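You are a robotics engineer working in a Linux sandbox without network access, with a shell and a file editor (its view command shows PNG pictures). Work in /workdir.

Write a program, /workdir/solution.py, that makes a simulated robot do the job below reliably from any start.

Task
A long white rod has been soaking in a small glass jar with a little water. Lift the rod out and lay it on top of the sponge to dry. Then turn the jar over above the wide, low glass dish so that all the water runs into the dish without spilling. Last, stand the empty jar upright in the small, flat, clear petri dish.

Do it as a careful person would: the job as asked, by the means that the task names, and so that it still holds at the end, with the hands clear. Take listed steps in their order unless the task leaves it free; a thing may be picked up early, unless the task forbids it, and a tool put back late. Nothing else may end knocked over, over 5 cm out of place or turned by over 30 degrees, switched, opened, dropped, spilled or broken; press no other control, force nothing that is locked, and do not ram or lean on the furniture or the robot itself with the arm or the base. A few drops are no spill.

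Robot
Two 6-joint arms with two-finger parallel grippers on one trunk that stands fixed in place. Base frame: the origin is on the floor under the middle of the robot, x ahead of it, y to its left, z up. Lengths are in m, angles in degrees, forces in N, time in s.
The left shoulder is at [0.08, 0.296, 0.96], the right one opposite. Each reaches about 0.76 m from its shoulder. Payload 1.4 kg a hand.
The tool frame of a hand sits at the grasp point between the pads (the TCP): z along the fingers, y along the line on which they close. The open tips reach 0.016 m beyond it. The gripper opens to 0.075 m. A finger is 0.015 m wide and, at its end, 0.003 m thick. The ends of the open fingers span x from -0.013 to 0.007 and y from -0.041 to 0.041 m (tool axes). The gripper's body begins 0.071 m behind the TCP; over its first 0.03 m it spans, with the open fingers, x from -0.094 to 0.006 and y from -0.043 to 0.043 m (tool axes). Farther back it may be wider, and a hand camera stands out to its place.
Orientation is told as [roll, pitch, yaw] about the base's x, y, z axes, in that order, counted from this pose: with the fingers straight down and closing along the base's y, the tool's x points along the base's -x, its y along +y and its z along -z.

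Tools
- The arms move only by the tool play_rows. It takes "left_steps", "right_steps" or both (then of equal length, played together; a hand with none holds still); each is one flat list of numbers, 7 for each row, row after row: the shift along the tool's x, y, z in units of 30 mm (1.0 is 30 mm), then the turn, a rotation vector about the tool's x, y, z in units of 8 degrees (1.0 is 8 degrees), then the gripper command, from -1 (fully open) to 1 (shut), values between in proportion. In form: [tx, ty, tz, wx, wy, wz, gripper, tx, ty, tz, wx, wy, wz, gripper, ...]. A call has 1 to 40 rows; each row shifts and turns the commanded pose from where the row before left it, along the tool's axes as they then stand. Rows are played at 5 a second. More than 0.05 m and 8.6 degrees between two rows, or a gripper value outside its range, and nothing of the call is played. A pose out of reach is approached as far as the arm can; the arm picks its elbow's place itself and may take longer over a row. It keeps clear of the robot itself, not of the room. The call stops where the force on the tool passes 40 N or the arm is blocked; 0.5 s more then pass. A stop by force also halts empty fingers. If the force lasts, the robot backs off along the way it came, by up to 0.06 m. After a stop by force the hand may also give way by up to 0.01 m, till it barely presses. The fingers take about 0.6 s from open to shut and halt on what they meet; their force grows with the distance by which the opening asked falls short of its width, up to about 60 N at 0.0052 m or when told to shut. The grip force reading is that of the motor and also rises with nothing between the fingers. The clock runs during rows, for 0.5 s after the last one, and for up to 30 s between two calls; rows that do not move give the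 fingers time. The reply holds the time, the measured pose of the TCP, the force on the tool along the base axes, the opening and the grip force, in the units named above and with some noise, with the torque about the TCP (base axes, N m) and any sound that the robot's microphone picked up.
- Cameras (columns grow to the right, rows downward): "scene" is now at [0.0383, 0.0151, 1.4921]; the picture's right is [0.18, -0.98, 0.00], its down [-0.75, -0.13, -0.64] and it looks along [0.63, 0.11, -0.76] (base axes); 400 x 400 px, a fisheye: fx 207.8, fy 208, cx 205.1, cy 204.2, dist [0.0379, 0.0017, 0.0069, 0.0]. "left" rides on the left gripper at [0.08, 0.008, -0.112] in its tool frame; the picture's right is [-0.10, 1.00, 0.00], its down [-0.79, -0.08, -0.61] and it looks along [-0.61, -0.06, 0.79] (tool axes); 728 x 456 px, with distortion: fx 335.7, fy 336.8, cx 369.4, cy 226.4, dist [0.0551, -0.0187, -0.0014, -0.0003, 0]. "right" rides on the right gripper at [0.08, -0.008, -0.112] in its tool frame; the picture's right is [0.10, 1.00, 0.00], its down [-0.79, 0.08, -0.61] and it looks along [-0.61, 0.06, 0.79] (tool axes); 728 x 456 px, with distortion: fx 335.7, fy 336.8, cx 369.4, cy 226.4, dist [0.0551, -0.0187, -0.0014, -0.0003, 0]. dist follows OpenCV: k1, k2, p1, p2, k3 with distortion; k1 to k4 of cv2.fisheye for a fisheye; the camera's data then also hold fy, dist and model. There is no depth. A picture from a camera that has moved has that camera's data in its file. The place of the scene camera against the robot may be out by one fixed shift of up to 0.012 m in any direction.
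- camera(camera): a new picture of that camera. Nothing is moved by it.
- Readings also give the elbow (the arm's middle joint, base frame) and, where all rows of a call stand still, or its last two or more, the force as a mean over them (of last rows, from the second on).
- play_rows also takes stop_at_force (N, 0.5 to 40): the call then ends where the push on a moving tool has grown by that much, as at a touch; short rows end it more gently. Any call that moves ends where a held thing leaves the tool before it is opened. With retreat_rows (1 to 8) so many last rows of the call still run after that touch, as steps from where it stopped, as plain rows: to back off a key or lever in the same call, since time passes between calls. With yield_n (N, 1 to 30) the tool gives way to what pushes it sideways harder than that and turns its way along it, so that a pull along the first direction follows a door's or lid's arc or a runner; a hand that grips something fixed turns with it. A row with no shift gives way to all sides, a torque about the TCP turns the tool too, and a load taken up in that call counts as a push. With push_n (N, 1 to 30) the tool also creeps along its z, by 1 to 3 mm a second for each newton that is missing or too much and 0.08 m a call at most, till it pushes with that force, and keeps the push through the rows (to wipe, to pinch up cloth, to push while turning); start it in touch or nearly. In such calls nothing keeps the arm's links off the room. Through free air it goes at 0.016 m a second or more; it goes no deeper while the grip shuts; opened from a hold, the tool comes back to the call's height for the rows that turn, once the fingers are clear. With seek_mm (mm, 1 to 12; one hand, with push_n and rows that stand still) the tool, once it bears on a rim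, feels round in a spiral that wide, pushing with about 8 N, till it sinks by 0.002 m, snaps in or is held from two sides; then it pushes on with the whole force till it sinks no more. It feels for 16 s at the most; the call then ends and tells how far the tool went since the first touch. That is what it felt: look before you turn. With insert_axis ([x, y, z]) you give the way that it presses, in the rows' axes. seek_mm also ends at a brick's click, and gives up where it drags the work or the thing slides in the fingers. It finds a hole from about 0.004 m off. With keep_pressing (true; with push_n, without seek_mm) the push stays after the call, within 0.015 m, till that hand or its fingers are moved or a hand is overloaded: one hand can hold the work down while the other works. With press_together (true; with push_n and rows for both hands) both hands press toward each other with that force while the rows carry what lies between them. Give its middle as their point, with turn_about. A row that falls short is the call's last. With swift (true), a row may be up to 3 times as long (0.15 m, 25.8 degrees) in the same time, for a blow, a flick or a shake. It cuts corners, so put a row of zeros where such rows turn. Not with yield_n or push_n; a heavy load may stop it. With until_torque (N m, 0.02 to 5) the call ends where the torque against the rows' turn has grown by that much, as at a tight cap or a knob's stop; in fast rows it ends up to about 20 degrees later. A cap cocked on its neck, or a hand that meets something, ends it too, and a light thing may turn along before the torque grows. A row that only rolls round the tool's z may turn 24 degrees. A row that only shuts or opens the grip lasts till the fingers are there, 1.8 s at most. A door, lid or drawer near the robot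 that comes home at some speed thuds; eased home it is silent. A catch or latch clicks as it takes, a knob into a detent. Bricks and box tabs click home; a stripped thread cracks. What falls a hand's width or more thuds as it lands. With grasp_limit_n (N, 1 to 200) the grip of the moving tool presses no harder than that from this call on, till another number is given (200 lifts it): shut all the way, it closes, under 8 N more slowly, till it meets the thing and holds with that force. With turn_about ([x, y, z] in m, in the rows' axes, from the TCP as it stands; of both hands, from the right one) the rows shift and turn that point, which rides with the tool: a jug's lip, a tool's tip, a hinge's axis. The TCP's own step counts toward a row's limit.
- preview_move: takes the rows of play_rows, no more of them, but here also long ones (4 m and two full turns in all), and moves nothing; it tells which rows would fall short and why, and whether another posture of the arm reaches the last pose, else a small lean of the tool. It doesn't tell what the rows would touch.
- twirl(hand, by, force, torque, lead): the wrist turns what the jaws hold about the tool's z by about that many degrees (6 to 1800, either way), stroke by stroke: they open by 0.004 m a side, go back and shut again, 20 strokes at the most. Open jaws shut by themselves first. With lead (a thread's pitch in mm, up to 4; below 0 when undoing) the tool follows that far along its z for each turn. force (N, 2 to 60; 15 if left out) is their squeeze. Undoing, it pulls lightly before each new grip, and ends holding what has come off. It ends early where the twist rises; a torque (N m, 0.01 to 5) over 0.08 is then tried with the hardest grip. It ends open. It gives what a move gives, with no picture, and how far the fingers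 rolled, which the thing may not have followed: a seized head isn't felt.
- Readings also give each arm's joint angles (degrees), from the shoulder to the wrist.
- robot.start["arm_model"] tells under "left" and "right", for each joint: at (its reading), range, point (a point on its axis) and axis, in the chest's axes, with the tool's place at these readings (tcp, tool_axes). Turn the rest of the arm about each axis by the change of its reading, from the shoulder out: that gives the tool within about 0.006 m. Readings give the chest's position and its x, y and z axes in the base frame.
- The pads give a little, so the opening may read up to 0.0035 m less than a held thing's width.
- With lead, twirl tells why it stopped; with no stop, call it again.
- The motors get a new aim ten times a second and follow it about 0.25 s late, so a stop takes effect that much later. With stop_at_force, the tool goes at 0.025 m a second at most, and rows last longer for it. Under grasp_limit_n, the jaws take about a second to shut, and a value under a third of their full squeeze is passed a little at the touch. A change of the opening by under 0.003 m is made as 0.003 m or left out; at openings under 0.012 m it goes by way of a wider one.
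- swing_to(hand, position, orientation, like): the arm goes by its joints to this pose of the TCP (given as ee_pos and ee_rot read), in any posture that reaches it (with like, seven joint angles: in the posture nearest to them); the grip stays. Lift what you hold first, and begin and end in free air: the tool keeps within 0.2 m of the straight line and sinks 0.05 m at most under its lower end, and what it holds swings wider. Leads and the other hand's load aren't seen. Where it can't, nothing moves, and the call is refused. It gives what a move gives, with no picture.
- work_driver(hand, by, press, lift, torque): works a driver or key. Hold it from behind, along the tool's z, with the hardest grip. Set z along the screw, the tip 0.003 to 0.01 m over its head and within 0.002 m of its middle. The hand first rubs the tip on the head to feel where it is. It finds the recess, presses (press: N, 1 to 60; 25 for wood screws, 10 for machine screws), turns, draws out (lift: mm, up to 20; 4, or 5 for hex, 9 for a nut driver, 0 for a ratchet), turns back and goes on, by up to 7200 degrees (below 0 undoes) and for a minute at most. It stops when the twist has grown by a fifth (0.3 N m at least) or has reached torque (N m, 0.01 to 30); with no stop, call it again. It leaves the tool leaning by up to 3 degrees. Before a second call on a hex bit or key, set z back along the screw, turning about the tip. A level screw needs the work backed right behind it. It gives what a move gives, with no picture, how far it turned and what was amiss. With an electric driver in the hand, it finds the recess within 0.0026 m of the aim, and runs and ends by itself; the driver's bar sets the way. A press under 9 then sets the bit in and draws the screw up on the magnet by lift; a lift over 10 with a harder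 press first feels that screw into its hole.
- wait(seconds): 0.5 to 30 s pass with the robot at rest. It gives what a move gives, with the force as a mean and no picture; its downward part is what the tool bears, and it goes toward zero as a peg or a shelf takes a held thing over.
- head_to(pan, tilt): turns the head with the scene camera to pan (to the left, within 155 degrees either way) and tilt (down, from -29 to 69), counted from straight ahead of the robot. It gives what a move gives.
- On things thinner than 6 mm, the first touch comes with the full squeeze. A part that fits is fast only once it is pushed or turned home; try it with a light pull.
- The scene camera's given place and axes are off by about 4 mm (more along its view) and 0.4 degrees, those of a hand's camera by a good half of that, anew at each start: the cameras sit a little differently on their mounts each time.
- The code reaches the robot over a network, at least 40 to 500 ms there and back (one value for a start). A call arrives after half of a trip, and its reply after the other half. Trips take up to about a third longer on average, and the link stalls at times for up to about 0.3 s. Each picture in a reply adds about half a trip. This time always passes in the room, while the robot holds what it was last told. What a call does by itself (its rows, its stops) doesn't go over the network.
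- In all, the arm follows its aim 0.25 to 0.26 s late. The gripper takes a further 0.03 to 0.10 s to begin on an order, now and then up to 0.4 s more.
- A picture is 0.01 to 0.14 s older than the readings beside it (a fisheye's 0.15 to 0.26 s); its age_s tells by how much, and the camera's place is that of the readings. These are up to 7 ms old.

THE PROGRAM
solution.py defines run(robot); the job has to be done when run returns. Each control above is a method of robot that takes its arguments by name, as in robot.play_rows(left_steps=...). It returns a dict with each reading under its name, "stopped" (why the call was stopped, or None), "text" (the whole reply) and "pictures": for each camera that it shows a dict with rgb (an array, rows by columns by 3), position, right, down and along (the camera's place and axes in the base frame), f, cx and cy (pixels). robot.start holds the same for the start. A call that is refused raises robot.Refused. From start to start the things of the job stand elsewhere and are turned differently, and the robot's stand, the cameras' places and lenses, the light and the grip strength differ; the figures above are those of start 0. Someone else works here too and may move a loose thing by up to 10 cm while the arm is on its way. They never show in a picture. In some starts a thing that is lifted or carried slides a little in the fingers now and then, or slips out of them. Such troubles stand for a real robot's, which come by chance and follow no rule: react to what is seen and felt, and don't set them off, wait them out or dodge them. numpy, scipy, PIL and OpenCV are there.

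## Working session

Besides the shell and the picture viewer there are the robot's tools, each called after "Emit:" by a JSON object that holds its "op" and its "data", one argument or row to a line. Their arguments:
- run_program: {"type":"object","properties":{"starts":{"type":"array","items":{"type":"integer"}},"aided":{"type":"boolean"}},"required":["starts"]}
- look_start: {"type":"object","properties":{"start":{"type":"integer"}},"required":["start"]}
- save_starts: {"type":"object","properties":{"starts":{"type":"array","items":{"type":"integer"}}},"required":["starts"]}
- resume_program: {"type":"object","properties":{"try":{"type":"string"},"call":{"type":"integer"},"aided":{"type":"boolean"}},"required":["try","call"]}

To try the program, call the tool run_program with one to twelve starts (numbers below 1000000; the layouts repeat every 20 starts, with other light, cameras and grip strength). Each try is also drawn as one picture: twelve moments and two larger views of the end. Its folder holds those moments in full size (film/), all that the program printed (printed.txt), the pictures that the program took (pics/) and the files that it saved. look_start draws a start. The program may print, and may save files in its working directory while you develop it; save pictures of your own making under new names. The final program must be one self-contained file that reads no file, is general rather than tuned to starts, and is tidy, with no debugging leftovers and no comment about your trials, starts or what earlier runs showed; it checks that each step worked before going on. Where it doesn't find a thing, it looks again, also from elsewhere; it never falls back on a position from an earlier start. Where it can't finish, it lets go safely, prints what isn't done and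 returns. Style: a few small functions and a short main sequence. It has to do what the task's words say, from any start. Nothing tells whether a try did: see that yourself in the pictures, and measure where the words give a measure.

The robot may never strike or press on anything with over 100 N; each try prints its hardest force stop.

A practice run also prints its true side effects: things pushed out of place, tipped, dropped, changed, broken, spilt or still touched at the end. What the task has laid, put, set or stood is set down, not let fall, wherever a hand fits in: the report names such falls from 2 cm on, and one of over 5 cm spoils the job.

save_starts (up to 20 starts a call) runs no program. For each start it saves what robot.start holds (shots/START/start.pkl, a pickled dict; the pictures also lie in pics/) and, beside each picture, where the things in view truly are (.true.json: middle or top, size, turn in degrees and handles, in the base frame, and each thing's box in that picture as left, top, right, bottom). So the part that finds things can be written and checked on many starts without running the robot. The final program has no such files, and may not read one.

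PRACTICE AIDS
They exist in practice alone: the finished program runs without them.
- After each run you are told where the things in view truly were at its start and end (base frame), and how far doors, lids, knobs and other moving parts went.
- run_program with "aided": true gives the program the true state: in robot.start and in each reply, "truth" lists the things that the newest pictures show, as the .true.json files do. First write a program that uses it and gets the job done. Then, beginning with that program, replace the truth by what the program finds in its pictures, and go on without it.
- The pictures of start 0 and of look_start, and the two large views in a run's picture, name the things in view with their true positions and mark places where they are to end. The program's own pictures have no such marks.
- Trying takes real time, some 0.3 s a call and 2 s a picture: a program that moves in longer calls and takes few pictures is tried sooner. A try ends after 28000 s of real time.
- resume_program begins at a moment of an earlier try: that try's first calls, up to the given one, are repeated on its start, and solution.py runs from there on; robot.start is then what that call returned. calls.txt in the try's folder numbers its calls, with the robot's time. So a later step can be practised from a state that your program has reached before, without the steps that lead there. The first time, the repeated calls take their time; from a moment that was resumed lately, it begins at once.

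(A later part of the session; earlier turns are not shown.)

```bash
cd /workdir/dev; cat build.sh; cat p1_geo.py p2_vis.py
```

```text
cd /workdir/dev; cat p1_geo.py p2_vis.py p3_world.py p4_arm.py p5_job.py > sol.py; cat sol.py dbg.py > ../solution.py; python3 -c "import sol"
"""Lay the rod on the sponge, empty the jar into the wide dish, stand the jar in the petri dish.

The arm's readings are some degrees off, so every picture is matched against the known
shapes of the things; a Kalman filter learns their places and the arm's error together.
Lengths are in m; angles are in radians unless a name or a docstring says degrees.
"""
import itertools
from functools import partial

import cv2
import numpy as np
from scipy.ndimage import map_coordinates
from scipy.optimize import least_squares
from scipy.spatial.transform import Rotation

DEG = np.pi / 180
UP = np.array([0.0, 0.0, 1.0])

TABLE = 0.88
JAR_R, JAR_H, JAR_FLOOR, WALL = 0.033, 0.110, 0.008, 0.003
DISH_R, DISH_H, DISH_FLOOR = 0.100, 0.085, 0.004
PETRI_R, PETRI_H, PETRI_FLOOR = 0.044, 0.014, 0.004
SPONGE_HALF, SPONGE_H, SCOURER = np.array([0.046, 0.031]), 0.032, 0.007
ROD_R, ROD_HALF, ROD_LEAN = 0.004, 0.100, 26 * DEG
FULL_JAR, EMPTY_JAR = 2.3, 1.9  # weights in N

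ARM_BASE = {"left": np.array([0.06, 0.3, 0.96]), "right": np.array([0.06, -0.3, 0.96])}
SHOULDER, UPPER_ARM, FOREARM, FOREARM_BEND, WRIST = 0.02, 0.264, 0.2522, 13.76 * DEG, 0.074
WRIST_TO_TCP = np.array([0.044, 0.0, 0.1663])
JOINT_LOW = np.array([-140, -85, 24, -83, -83, -117]) * DEG
JOINT_HIGH = np.array([140, 115, 170, 83, 83, 117]) * DEG
STIFFNESS = np.array([80.0, 75.0, 75.0, 9.5, 9.5, 9.5])
FRICTION = np.array([0.1, 0.7, 0.45, 0.55, 0.25, 0.2]) * DEG
OPEN = 0.075
FINGERS_DOWN = np.diag([-1.0, 1.0, -1.0])


class Trouble(Exception):
    """A step didn't work."""


class OutOfReach(Trouble):
    """A step can't be done by this arm or with this hold."""


def need(condition, complaint, kind=Trouble):
    if not condition:
        raise kind(complaint)


# ---------------------------------------------------------------- geometry
# A pose is the place and the axes of the TCP; a hold is such a pose in a held thing's own frame.

def vec(*parts):
    """Stack broadcastable components along a new last axis."""
    return np.stack(np.broadcast_arrays(*parts), -1)


def unit(v):
    return v / (np.linalg.norm(v, axis=-1, keepdims=True) + 1e-12)


def level(azimuth):
    return vec(np.cos(azimuth), np.sin(azimuth), 0.0)


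def bearing(v):
    return np.arctan2(v[..., 1], v[..., 0])


def at(xy, height=0.0):
    """The point at that height above a place on the table."""
    return vec(xy[..., 0], xy[..., 1], TABLE + height)


def turn(rotvec):
    return Rotation.from_rotvec(rotvec).as_matrix()


def facing(azimuth, pitch, roll=0.0):
    """Tool axes with the fingers toward azimuth, pitched down from level, then rolled."""
    return Rotation.from_euler("ZYZ", vec(azimuth, pitch + np.pi / 2, roll)).as_matrix()


def placed(point, frame, hold):
    """The pose for a hold on a thing that is at that point with those axes."""
    return point + frame @ hold[0], frame @ hold[1]


def raised(pose, height):
    return pose[0] + height * UP, pose[1]


def backed(pose, distance):
    return pose[0] - distance * pose[1][:, 2], pose[1]


def nudged(pose, errors):
    """The pose shifted by the first three errors and turned by the last three."""
    return pose[0] + errors[..., :3], turn(errors[..., 3:]) @ pose[1]


def line(start, end, count=4):
    """Poses along the straight way from one pose to another."""
    twist = Rotation.from_matrix(end[1] @ start[1].T).as_rotvec()
    return [(start[0] + t * (end[0] - start[0]), turn(t * twist) @ start[1]) for t in np.linspace(0, 1, count + 1)[1:]]


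def arm_points(side, q):
    """Shoulder, elbow, wrist hinge and wrist centre for joint angles q."""
    out = level(q[..., 0])
    fore = q[..., 1] + q[..., 2] - np.pi / 2
    points = [ARM_BASE[side] + SHOULDER * out]
    for length, pitch in ((UPPER_ARM, q[..., 1] - np.pi / 2), (FOREARM, fore - FOREARM_BEND),
                          (WRIST, fore + q[..., 3])):
        points.append(points[-1] + length * (np.cos(pitch)[..., None] * out - np.sin(pitch)[..., None] * UP))
    return points


def tool_pose(side, q):
    """Place and axes of the TCP for joint angles q."""
    axes = facing(q[..., 0], q[..., 1:4].sum(-1) - np.pi / 2)
    axes = axes @ Rotation.from_euler("XZ", vec(-q[..., 4], q[..., 5])).as_matrix()
    return arm_points(side, q)[-1] + axes @ WRIST_TO_TCP, axes


def joints(side, pos, axes):
    """Joint angles for a pose of the TCP; the arm is stretched where the pose is too far."""
    wrist = pos - axes @ WRIST_TO_TCP - ARM_BASE[side]
    azimuth, fingers = bearing(wrist), axes[:, 2]
    out, across = level(azimuth), level(azimuth + np.pi / 2)
    pitch = np.arctan2(-fingers[2], fingers @ out)
    ahead, above = wrist @ out - SHOULDER - WRIST * np.cos(pitch), wrist[2] + WRIST * np.sin(pitch)
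    span = np.hypot(ahead, above)
    inner = [np.arccos(np.clip((a * a + span * span - b * b) / (2 * a * span), -1, 1))
             for a, b in ((UPPER_ARM, FOREARM), (FOREARM, UPPER_ARM))]
    shoulder = np.pi / 2 - np.arctan2(above, ahead) - inner[0]
    elbow = inner[0] + inner[1] + FOREARM_BEND
    unrolled = facing(azimuth, pitch)[:, 0]
    roll = np.arctan2(axes[:, 0] @ np.cross(fingers, unrolled), axes[:, 0] @ unrolled)
    return np.array([azimuth, shoulder, elbow, pitch + np.pi / 2 - shoulder - elbow,
                     np.arcsin(np.clip(fingers @ across, -1, 1)), roll])


def within_limits(q):
    """Joint angles that the arm can take; it falls short of too far a pose without sinking."""
    lack = np.maximum(JOINT_LOW[2] - q[..., 2:3], 0)
    return np.clip(q + lack * [0, -0.5, 1, -0.5, 0, 0], JOINT_LOW, JOINT_HIGH)


# ---------------------------------------------------------------- outlines
# An outline function maps many guesses of a thing's place (one a row) and the eye to curves.
# Each curve runs so that the picture's darker side is on its left, and names its kind of edge.

SHADE, GREEN, TINT, LINE, FAT_LINE, EITHER = range(6)


def arc(centre, radius, start, end, count):
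    angles = np.linspace(start, end, count, axis=-1)
    return centre[:, None] + radius * level(angles)


def stroke(start, end, count):
    return np.linspace(start, end, count, axis=1)


def glass_outline(place, eye, radius, height, floor, kind):
    """Both sides of an upright glass, the front of its floor and both halves of its rim."""
    foot, top = at(place), at(place, height)
    near = bearing(eye - foot)
    half = np.arccos(radius / np.maximum(np.linalg.norm((eye - foot)[:, :2], axis=1), 1.01 * radius))
    right, left = foot + radius * level(near + half), foot + radius * level(near - half)
    low, high = 0.012 * UP, 0.96 * height * UP
    return [(stroke(right + low, right + high, 15), SHADE), (stroke(left + high, left + low, 15), SHADE),
            (arc(at(place, floor), radius - WALL, near - 1.1, near + 1.1, 13), kind),
            (arc(top, radius - 0.001, near + 2.0, near + 2 * np.pi - 2.0, 11), kind),
            (arc(top, radius - WALL, near + 1.0, near - 1.0, 13), kind)]


def jar_outline(place, eye):
    return glass_outline(place, eye, JAR_R, JAR_H, JAR_FLOOR, SHADE)


def held_jar_outline(place, eye):
    """The part of the jar that shows below the fingers; from so near, its wall and floor have two edges each."""
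    return (glass_outline(place, eye, JAR_R, 0.6 * JAR_H, 0.0, SHADE)[:3]
            + glass_outline(place, eye, JAR_R - WALL, 0.6 * JAR_H, 0.0, SHADE)[:2] + jar_outline(place, eye)[2:3])


def dish_outline(place, eye):
    return glass_outline(place, eye, DISH_R, DISH_H, DISH_FLOOR, TINT)


def petri_outline(place, eye):
    start = np.zeros(len(place))
    return [(arc(at(place, PETRI_H), PETRI_R - 0.0008, start, start + 2 * np.pi, 49), LINE)]


def sponge_outline(place, eye):
    """The green layer: its upper edge on the far sides, its lower edge on the near ones."""
    curves = []
    for quarter in range(4):
        out, along = (level(place[:, 2] + k * np.pi / 2) for k in (quarter, quarter + 1))
        middle = at(place, SPONGE_H) + SPONGE_HALF[quarter % 2] * out
        middle[:, 2] -= SCOURER * (((eye - middle) * out).sum(-1) > 0)
        half = (SPONGE_HALF[1 - quarter % 2] - 0.008) * along
        curves.append((stroke(middle - half, middle + half, 11), GREEN))
    return curves


def rod_axis(name, place):
    """The rod's middle and its direction (upward, if it leans) from its entry in the World."""
    if name == "rod on sponge":
        return at(place[..., :2] + place[..., 2:4], SPONGE_H + ROD_R), level(place[..., 4])
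    out, lean = level(place[..., 2]), place[..., 3:]
    along = np.sin(lean) * out + np.cos(lean) * UP
    if name == "rod on table":
        return at(place, ROD_R + ROD_HALF * abs(along[..., 2])), along
    on_rim = at(place, JAR_H) + (JAR_R - WALL - ROD_R / np.cos(lean)) * out
    return on_rim + (ROD_HALF - (JAR_H - JAR_FLOOR - 0.002) / np.cos(lean)) * along, along


def rod_outline(name, place, eye):
    """The rod's flanks and free ends; in the jar, its end tells a lean toward the eye from one away."""
    middle, along = rod_axis(name, place)
    flank = ROD_R * unit(np.cross(along, eye - middle))
    start, end = (middle + t * ROD_HALF * along for t in (-0.5 if name == "rod in jar" else -0.96, 0.96))
    tips = [middle + t * ROD_HALF * along for t in ([1] if name == "rod in jar" else [1, -1])]
    return ([(stroke(start + side, end + side, 18), EITHER) for side in (flank, -flank)]
            + [(stroke(tip + flank / 2, tip - flank / 2, 8 // len(tips)), EITHER) for tip in tips])


# ---------------------------------------------------------------- pictures

class View:
    """A picture, prepared for matching outlines against it.

    carrier maps rows of six errors to the true poses of the head or the hand that took it."""

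    def __init__(self, name, picture, carrier):
        self.name, self.lens, self.carrier = name, picture, carrier
        self.eye, self.axes = np.array(picture["position"]), np.array([picture[k] for k in ("right", "down", "along")]).T
        pos, axes = carrier(np.zeros(6))
        self.mount = (self.eye - pos) @ axes, axes.T @ self.axes
        rgb = cv2.GaussianBlur(picture["rgb"].astype(np.float32), (0, 0), 0.8) + 10
        rgb /= np.percentile(rgb, 90, axis=(0, 1)).astype(np.float32)
        shade, square = np.log(rgb.mean(2)), np.ones((3, 3), np.uint8)
        solid = cv2.dilate(np.uint8((shade < -1.0) | (rgb.min(2) < 0.75 * rgb.max(2))), square)
        clear = np.where(solid, np.nan, 1.0)
        fine, blue = (layer - cv2.GaussianBlur(layer, (0, 0), 6) for layer in (shade, np.log(rgb[..., 2])))
        self.layers = {SHADE: clear * fine / 0.016, TINT: clear * blue / 0.012, EITHER: shade / 0.07,
                       GREEN: -np.clip(np.log(rgb[..., 1] / rgb[..., 0]), -0.1, 0.25) / 0.1,
                       LINE: clear * shade / 0.015, FAT_LINE: clear * cv2.erode(shade, square, iterations=3) / 0.03}

    def pixels(self, points):
        """Pixels of points given in the camera's own axes."""
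        x, y, z = np.moveaxis(points, -1, 0)
        k = self.lens["dist"]
        if self.lens["model"] == "fisheye":
            r = np.hypot(x, y) + 1e-9
            angle = np.arctan2(r, z)
            scale = angle * np.polyval([k[3], k[2], k[1], k[0], 1], angle ** 2) / r
            u, v = x * scale, y * scale
        else:
            x, y = x / np.maximum(z, 1e-3), y / np.maximum(z, 1e-3)
            r2 = np.minimum(x * x + y * y, 2.5)
            scale = np.polyval([k[4], k[1], k[0], 1], r2) + 2 * (k[2] * y + k[3] * x) * (r2 < 2.5)
            u, v = x * scale + k[3] * r2, y * scale + k[2] * r2
        return vec(self.lens["f"] * u + self.lens["cx"], self.lens["fy"] * v + self.lens["cy"])

    def hide(self, centres, radii):
        """Leave out what lies behind these balls."""
        points = (centres - self.eye) @ self.axes
        for (u, v), radius in zip(self.pixels(points), self.lens["f"] * radii / np.linalg.norm(points, axis=1)):
            for layer in self.layers.values():
                cv2.circle(layer, (int(u), int(v)), int(radius), np.nan, -1)

    def trace(self, outline, guesses):
        """Pixels, normals toward the brighter side and kinds along an outline, for rows of
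        guesses that hold the six errors of the camera's carrier and then the thing's place."""
        eye, axes = placed(*self.carrier(guesses[:, :6]), self.mount)
        spots, normals, kinds = [], [], []
        for points, kind in outline(guesses[:, 6:], eye):
            uv = self.pixels((points - eye[:, None]) @ axes)
            step = np.gradient(uv, axis=1)
            spots.append(uv)
            normals.append(unit(vec(-step[..., 1], step[..., 0])))
            kinds += [kind] * uv.shape[1]
        return np.concatenate(spots, 1), np.concatenate(normals, 1), np.array(kinds)

    def contrast(self, spots, normals, kinds, reach):
        """How strongly the picture shows the expected edge at each spot; nan outside it."""
        out = np.empty(spots.shape[:-1])
        for kind in set(kinds):
            layer, step = (FAT_LINE, 2.5 * reach) if kind == LINE and reach > 2 else (kind, reach)

            def sample(shift):
                uv = spots[:, kinds == kind] + shift * normals[:, kinds == kind]
                return map_coordinates(self.layers[layer], [uv[..., 1], uv[..., 0]], order=1, cval=np.nan)
            bright, dark = sample(step), sample(-step)
            if kind == LINE:
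                bright, dark = np.minimum(bright, dark), sample(0)
            out[:, kinds == kind] = abs(bright - dark) if kind == EITHER else bright - dark
        return out

    def share(self, outline, guess):
        """How much of an outline lies in the picture."""
        spots = self.trace(outline, guess[None])[0][0]
        return ((spots > 0) & (spots < self.lens["rgb"].shape[1::-1])).all(1).mean()

    def match(self, outline, guesses, reach, shown):
        """From -1 to 1: how well the picture bears out each guess, of which that share must be in view."""
        scores = []
        for part in np.array_split(guesses, len(guesses) // 2000 + 1):
            spots, normals, kinds = self.trace(outline, part)
            across = self.contrast(spots, normals, kinds, reach)
            along = np.nan_to_num(self.contrast(spots, normals[..., ::-1] * [-1, 1], kinds, reach))
            fit = across * abs(across) / (across ** 2 + np.where(kinds == LINE, 0, 4) * along ** 2 + 0.5)
            scores.append(np.nansum(fit, 1) / np.maximum(np.isfinite(fit).sum(1), shown * len(kinds)))
        return np.concatenate(scores)


def search(view, outline, mean, cov, spread=0.0, count=2000, shown=0.85):
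    """The best of many random guesses, bred over some rounds, and how well it matches."""
    random = np.random.default_rng(0)
    spread = np.r_[np.zeros(6), spread + 0 * mean[6:]]
    weight = np.linalg.inv(cov + np.diag(spread ** 2))
    guesses = random.multivariate_normal(mean, cov, count) + random.uniform(-1, 1, (count, len(mean))) * spread
    jitter = 0.3 * cov + np.diag(spread ** 2) * 8 / count ** (2 / max(np.count_nonzero(spread), 2))
    for keep, reach in ((60, 3.0), (20, 2.5), (8, 2.0), (4, 1.5), (1, 1.5)):
        surprise = np.einsum("ij,jk,ik->i", guesses - mean, weight, guesses - mean)
        scores = view.match(outline, guesses, reach, shown) - 0.003 * surprise
        best = guesses[np.argsort(-scores)[:keep]]
        offspring = np.repeat(best, 1500 // keep, 0)
        guesses = np.vstack([best, offspring + random.multivariate_normal(0 * mean, jitter, len(offspring))])
        jitter = jitter * 0.4
    return best[0], scores.max()


def refine(view, outline, guess, mean, cov):
    """Fit an outline to the nearest edges, held by a prior; the fit and its covariance."""
    root = np.linalg.cholesky(cov)
    z = np.linalg.solve(root, guess - mean)
    for window in (4.0, 3.0, 2.0):
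        spots, normals, kinds = view.trace(outline, (mean + root @ z)[None])
        shifts = np.arange(-window, window + 0.1, 0.25)
        line = spots + shifts[:, None, None] * normals
        contrast = np.nan_to_num(view.contrast(line, np.broadcast_to(normals, line.shape), kinds, 1.2))
        peak = (contrast * np.exp(-0.5 * (shifts[:, None] / window) ** 2)).argmax(0)
        edges = spots[0] + shifts[peak, None] * normals[0]
        trust = np.tanh(np.maximum(contrast.max(0), 0) / 2) * (abs(shifts[peak]) < window)

        def misfit(z):
            gaps = ((view.trace(outline, (mean + root @ z)[None])[0][0] - edges) * normals[0]).sum(-1)
            return np.r_[trust * gaps / (1 + (gaps / window * 3) ** 2) ** 0.35, z]
        fit = least_squares(misfit, z, diff_step=1e-4, max_nfev=8)
        z = fit.x
    return mean + root @ z, root @ np.linalg.inv(fit.jac.T @ fit.jac) @ root.T
```

```bash
cd /workdir/dev; cat p3_world.py p4_arm.py
```

```text
# ---------------------------------------------------------------- what is known

SLOTS = {"scene": range(0, 6), "left": range(6, 12), "right": range(12, 18),
         "sponge": [18, 19, 20], "rod on sponge": [18, 19, 21, 22, 23],  # x, y, then azimuth or offset and azimuth
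         "jar": [24, 25], "rod in jar": [24, 25, 26, 27],  # x, y, then azimuth and lean
         "dish": [28, 29], "petri dish": [30, 31], "rod on table": [32, 33, 34, 35]}
ROD_PLACES = ("rod in jar", "rod on sponge", "rod on table")
# outline, least match, how far to search round the believed place, how well such a search tells the place
THINGS = {"sponge": (sponge_outline, 0.5, [0.12, 0.12, 1.6], [0.02, 0.02, 0.2]),
          "dish": (dish_outline, 0.55, [0.12, 0.12], [0.02, 0.02]),
          "jar": (jar_outline, 0.47, [0.12, 0.12], [0.02, 0.02]),
          "petri dish": (petri_outline, 0.35, [0.12, 0.12], [0.02, 0.02]),
          "rod in jar": (partial(rod_outline, "rod in jar"), 0.55, [0, 0, 3.2, 0], [0, 0, 0.3, 0.02]),
          "rod on sponge": (partial(rod_outline, "rod on sponge"), 0.55, [0, 0, 0.03, 0.03, 1.6], [0, 0, 0.01, 0.01, 0.1]),
          "rod on table": (partial(rod_outline, "rod on table"), 0.55, [0.12, 0.12, 1.6, 0.3], [0.02, 0.02, 0.2, 0.15])}
WORKPLACE, WORKPLACE_HALF = np.array([0.6, 0.0]), np.array([0.25, 0.42])


class World:
    """Kalman filter over the errors of the head and the arms, and the places of the things."""

    def __init__(self):
        self.mean, self.cov = np.zeros(36), np.eye(36) * 1e-6
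        self.set("scene", 0, np.diag([0.008] * 3 + [0.4 * DEG] * 3) ** 2)
        for side in ARM_BASE:
            self.set(side, np.radians([0, 0.8, -0.2, 1.5, 0, 0]), np.diag(np.radians([0.6, 0.6, 0.6, 2.7, 1.8, 2.4])) ** 2)
        self["rod in jar"], self["rod on table"] = [0, 0, 0, ROD_LEAN], [0, 0, 0, np.pi / 2]
        self.known, self.jar_is_full = set(), True

    def __getitem__(self, name):
        return self.mean[SLOTS[name]]

    def __setitem__(self, name, value):
        self.mean[SLOTS[name]] = value

    def set(self, name, value, cov):
        """Start afresh on those parts of an entry for which cov gives a spread."""
        fresh = np.diag(cov) > 0
        slots = np.array(SLOTS[name])[fresh]
        self.mean[slots] = np.broadcast_to(value, fresh.shape)[fresh]
        self.cov[slots], self.cov[:, slots] = 0, 0
        self.cov[np.ix_(slots, slots)] = cov[np.ix_(fresh, fresh)]

    def put(self, name, place, doubt=1.0):
        """Take a thing to be about there."""
        self.set(name, place, np.diag(doubt * np.array(THINGS[name][3])) ** 2)
        self.known.add(name)

    def loosen(self, name, sigma):
        self.cov[SLOTS[name], SLOTS[name]] += np.square(sigma)

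    def belief(self, view, name):
        slots = [*SLOTS[view.name], *SLOTS[name]]
        return slots, self.mean[slots], self.cov[np.ix_(slots, slots)]

    def learn(self, view, name, guess):
        slots, mean, cov = self.belief(view, name)
        fit, fit_cov = refine(view, THINGS[name][0], guess, mean, cov)
        gain = self.cov[:, slots] @ np.linalg.inv(cov)
        self.mean += gain @ (fit - mean)
        self.cov += gain @ (fit_cov - cov) @ gain.T

    def locate(self, view, name, roam=False, shown=0.7):
        """Whether a picture shows a thing where it was believed to be. With roam it is also sought
        round that place, or all over if it has none. The better match is learnt from."""
        outline, enough, spread, _ = THINGS[name]
        _, mean, cov = self.belief(view, name)
        guess, score = search(view, outline, mean, cov, shown=shown) if name in self.known else (mean, -1)
        if roam:
            lost = name not in self.known and spread[0] > 0
            if lost:
                mean[6:8], spread = WORKPLACE, [*WORKPLACE_HALF, *spread[2:]]
            elsewhere, better = search(view, outline, mean, cov, spread, 40000 if lost else 10000)
            if better > max(score, enough) + 0.06:
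                self.put(name, elsewhere[6:])
                self.learn(view, name, elsewhere)
                return False
        if score >= enough:
            self.learn(view, name, guess)
        return score >= enough

    def posts(self, *but):
        """The known things, but for these, and the table as upright cylinders (x, y, radius, height)."""
        sizes = {"jar": (JAR_R, JAR_H), "dish": (DISH_R + 0.005, DISH_H), "petri dish": (PETRI_R, PETRI_H),
                 "sponge": (0.052, SPONGE_H)}
        posts = [(0, 0, 9, 0)]
        for name in self.known.difference(but):
            if name in ROD_PLACES:
                posts += rod_posts(*rod_axis(name, self[name]))
            else:
                posts.append((*self[name][:2], *sizes[name]))
        return posts


def rod_posts(middle, along):
    return [(x, y, 0.01, z - TABLE + ROD_R) for x, y, z in middle + np.linspace(-0.95, 0.95, 11)[:, None] * ROD_HALF * along]


# ---------------------------------------------------------------- the arm

NOTHING = np.zeros((0, 4))


def hand_balls(gap):
    """Balls (x, y, z, radius) in tool axes that cover the gripper and its camera."""
    balls = [(-0.044, 0, -0.125, 0.036), (-0.044, 0, -0.166, 0.038), (0.09, 0, -0.125, 0.02), (0.04, 0, -0.125, 0.012)]
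    for side in (-1, 1):
        y = gap / 2
        balls += [(-0.002, side * (y + 0.002), 0.006, 0.01), (-0.008, side * (y + 0.004), -0.022, 0.017),
                  (-0.002, side * (y + 0.008), -0.056, 0.017), (-0.04, side * (y + 0.008), -0.06, 0.017),
                  (-0.015, side * 0.025, -0.087, 0.025), (-0.072, side * 0.025, -0.087, 0.025)]
    return np.array(balls)


def cargo_balls(name, hold):
    """Balls in tool axes that outline the rod or the jar in that hold."""
    if name == "rod":
        points, radius = vec(np.linspace(-ROD_HALF, ROD_HALF, 11), 0.0, 0.0), ROD_R
    else:
        ring = JAR_R * level(np.arange(12) * np.pi / 6)
        points, radius = np.vstack([ring, ring + JAR_H * UP]), 0.0
    return np.c_[(points - hold[0]) @ hold[1], [radius] * len(points)]


def clearance(centres, radii, posts):
    """For each row of balls, their least gap to any of the upright cylinders."""
    posts = np.array(posts)
    aside = np.linalg.norm(centres[..., None, :2] - posts[:, :2], axis=-1) - posts[:, 2]
    above = centres[..., None, 2] - TABLE - posts[:, 3]
    gaps = np.hypot(np.maximum(aside, 0), np.maximum(above, 0)) + np.minimum(np.maximum(aside, above), 0)
    return (gaps.min(-1) - radii).min(-1)


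def sag(side, q):
    """How far each joint gives way under one newton of load."""
    pos = tool_pose(side, q)[0]
    levers = [((pos - point) * level(q[..., 0])).sum(-1) for point in arm_points(side, q)[:3]]
    return vec(0, *levers, 0, 0) / STIFFNESS


class Arm:
    """Moves one arm to true poses, allowing for its error and for its soft joints."""

    def __init__(self, robot, world, side):
        self.robot, self.world, self.side = robot, world, side
        self.note(robot.start)
        self.aim = self.goal = self.home = self.last_viewed = self.q
        self.trim, self.load, self.opening = np.zeros(6), 0.0, OPEN
        self.holding = self.hold = None

    def note(self, reply):
        axes = Rotation.from_euler("xyz", reply[self.side + "_ee_rot"], degrees=True).as_matrix() @ FINGERS_DOWN
        self.q = joints(self.side, np.array(reply[self.side + "_ee_pos"]), axes)
        self.gap = reply[self.side + "_finger_gap"]

    def zeroing(self, errors):
        """The shift by which the tool's place is read right in the home posture, whatever the joints' errors."""
        return tool_pose(self.side, self.home)[0] - tool_pose(self.side, self.home + errors)[0]

    def pose(self, q, errors=None):
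        """Where the tool truly is when the joints read q."""
        errors = self.world[self.side] if errors is None else errors
        pos, axes = tool_pose(self.side, q + errors)
        return pos + self.zeroing(errors), axes

    def readings(self, poses):
        """What the joints read when the tool truly is at these poses."""
        errors = self.world[self.side]
        shift = self.zeroing(errors)
        return np.array([joints(self.side, pos - shift, axes) for pos, axes in poses]) - errors

    def toward(self, point):
        return bearing(point[:2] - ARM_BASE[self.side][:2])

    def reaches(self, *poses, margin=2 * DEG):
        """Whether the joints stay that far from their ends in these poses."""
        q = self.readings(poses)
        q = np.vstack([q, q + self.world[self.side] * [0, 0, 0, 1, 1, 1]])
        return min((q - JOINT_LOW).min(), (JOINT_HIGH - q).min()) > margin

    def cargo(self):
        return cargo_balls(self.holding, self.hold) if self.holding else NOTHING

    def balls(self, readings, gap, cargo):
        """Centres, for each row of readings, and radii of balls that cover forearm, hand and cargo."""
        (pos, axes), (_, elbow, hinge, _) = self.pose(readings), arm_points(self.side, readings)
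        hand = np.vstack([hand_balls(gap), cargo])
        centres = pos[:, None] + hand[:, :3] @ axes.transpose(0, 2, 1)
        return np.concatenate([centres, stroke(hinge, elbow, 6)], 1), np.r_[hand[:, 3], [0.045] * 6]

    def room(self, poses, posts, gap, cargo=NOTHING):
        return clearance(*self.balls(self.readings(poses), gap, cargo), posts).min()

    def play(self, path, load=None):
        """Follow a path of joint readings, one a row, while the load changes to a new value."""
        loads = np.linspace(self.load, self.load if load is None else load, len(path))
        path, loads = np.vstack([path] + [path[-1]] * 4), np.r_[loads, [loads[-1]] * 4]
        lead = np.clip(2 * (path - np.vstack([self.q, self.q, path[:-2]])), -FRICTION, FRICTION)
        aims = path + lead + self.trim - loads[:, None] * sag(self.side, path)
        aims = np.clip(aims, JOINT_LOW - 4 * DEG, JOINT_HIGH + DEG)
        pos, axes = tool_pose(self.side, np.vstack([self.aim, aims]))
        shifts = np.einsum("nji,nj->ni", axes[:-1], np.diff(pos, axis=0)) / 0.03
        turns = Rotation.from_matrix(axes[:-1].transpose(0, 2, 1) @ axes[1:]).as_rotvec(degrees=True) / 8
        rows = np.c_[shifts, turns, [1 - 2 * self.opening / OPEN] * len(path)]
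        for part in np.array_split(np.arange(len(rows)), -(-len(rows) // 40)):
            reply = self.robot.play_rows(**{self.side + "_steps": rows[part].ravel().tolist()})
            self.note(reply)
            self.aim, self.goal, self.load = aims[part[-1]], path[part[-1]], loads[part[-1]]
            self.mind(reply["stopped"] or ("out of reach" if "out of reach" in reply["text"] else ""), len(part))

    def mind(self, stop, last_row):
        """React to a call that was stopped, or in which the held thing was lost."""
        if self.holding and self.gap < {"rod": ROD_R / 2, "jar": 1.75 * JAR_R}[self.holding]:
            stop, self.holding, self.load = "the %s slipped out" % self.holding, None, 0.0
        if self.load and "blocked" in stop and "row %d " % last_row in stop:
            self.renew_aim()  # at full stretch the sag under a load is taken for a block
        elif stop:
            self.goal, self.trim = within_limits(self.q), np.zeros(6)
            self.aim = self.goal - self.load * sag(self.side, self.goal)
            self.renew_aim()
            raise Trouble("the %s arm stopped: %s" % (self.side, stop))

    def renew_aim(self):
        """After a stop the commanded pose isn't known; set it anew."""
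        pos, axes = tool_pose(self.side, self.aim)
        angles = Rotation.from_matrix(axes @ FINGERS_DOWN).as_euler("xyz", degrees=True)
        self.note(self.robot.swing_to(hand=self.side, position=pos.tolist(), orientation=angles.tolist()))

    def timed(self, knots, speed=0.15, spin=30 * DEG):
        """A path through joint readings that eases in and out."""
        knots = np.vstack([self.goal, within_limits(np.array(knots))])
        fine = np.vstack([np.linspace(a, b, 10, endpoint=False) for a, b in zip(knots, knots[1:])] + [knots[-1]])
        pos, axes = tool_pose(self.side, fine)
        angles = Rotation.from_matrix(axes[:-1].transpose(0, 2, 1) @ axes[1:]).magnitude()
        lengths = np.linalg.norm(np.diff(pos, axis=0), axis=1)
        times = np.r_[0, np.cumsum(np.maximum(lengths / speed, angles / spin) + 1e-6)]
        steps = np.r_[0.3, 0.7, np.ones(int(times[-1] * 5)), 0.7, 0.3]
        ticks = np.cumsum(steps) / steps.sum() * times[-1]
        return np.array([np.interp(ticks, times, column) for column in fine.T]).T

    def move(self, *poses, load=None, **pace):
        self.play(self.timed(self.readings(poses), **pace), load)

    def travel(self, pose, **pace):
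        """Go to a pose, rising as far as it takes to keep clear of the things on the way."""
        def cost(path):
            gaps = clearance(*self.balls(path, self.gap, self.cargo()), self.world.posts())
            return (np.maximum(0.04 - gaps, 0) ** 2).sum() + 1e-5 * len(path)
        end, rises = self.readings([pose])[0], np.outer([0, 6, 12, 18, 26], [0, -DEG, 0, DEG, 0, 0])
        self.play(min((self.timed([self.goal + a, end + b, end], **pace) for a in rises for b in rises), key=cost))

    def settle(self, within=0.0015):
        """Correct the aim until the tool is where it was last sent."""
        for _ in range(4):
            pos, axes = tool_pose(self.side, np.array([self.goal, self.q]))
            twist = Rotation.from_matrix(axes[0].T @ axes[1]).magnitude()
            if np.linalg.norm((pos[0] - pos[1]) * [1, 1, 0.5]) < within and twist < max(1.2 * DEG, 8 * within):
                break
            self.trim = np.clip(self.trim + 0.5 * (self.goal - self.q), -2 * DEG, 2 * DEG)
            self.play([self.goal])

    def reach(self, pose, within=0.0015, speed=0.05):
        """Go straight to a pose near by and settle there."""
        self.move(*line(self.pose(self.goal), pose), speed=speed)
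        self.settle(within)

    def bear(self, load):
        """Take up or give off a load without moving."""
        if load != self.load:
            self.play([self.goal] * 6, load)

    def open(self, opening=OPEN):
        self.holding = None
        if opening != self.opening:
            self.opening = opening
            self.play([self.goal])

    def grasp(self, name, hold, width):
        self.open(0.0)
        need(-0.006 < self.gap - width < 0.002, "the fingers missed the " + name)
        self.holding, self.hold = name, hold
        self.world.known -= set(ROD_PLACES) if name == "rod" else {name}

    def view(self):
        """A picture of the hand's camera; the arm's error may have changed with its posture."""
        drift = 0.15 * DEG + 0.01 * np.linalg.norm(self.q - self.last_viewed)
        self.world.loosen(self.side, drift * np.array([0.5, 0.6, 0.8, 1, 1, 1]))
        self.last_viewed = self.q
        picture = self.robot.camera(camera=self.side)["pictures"][self.side]
        view = View(self.side, picture, partial(self.pose, self.q))
        if self.holding == "rod":
            (pos, axes), balls = tool_pose(self.side, self.q), self.cargo()
            view.hide(pos + np.linspace(balls[0, :3], balls[-1, :3], 60) @ axes.T, 1.8 * ROD_R)
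        return view
```

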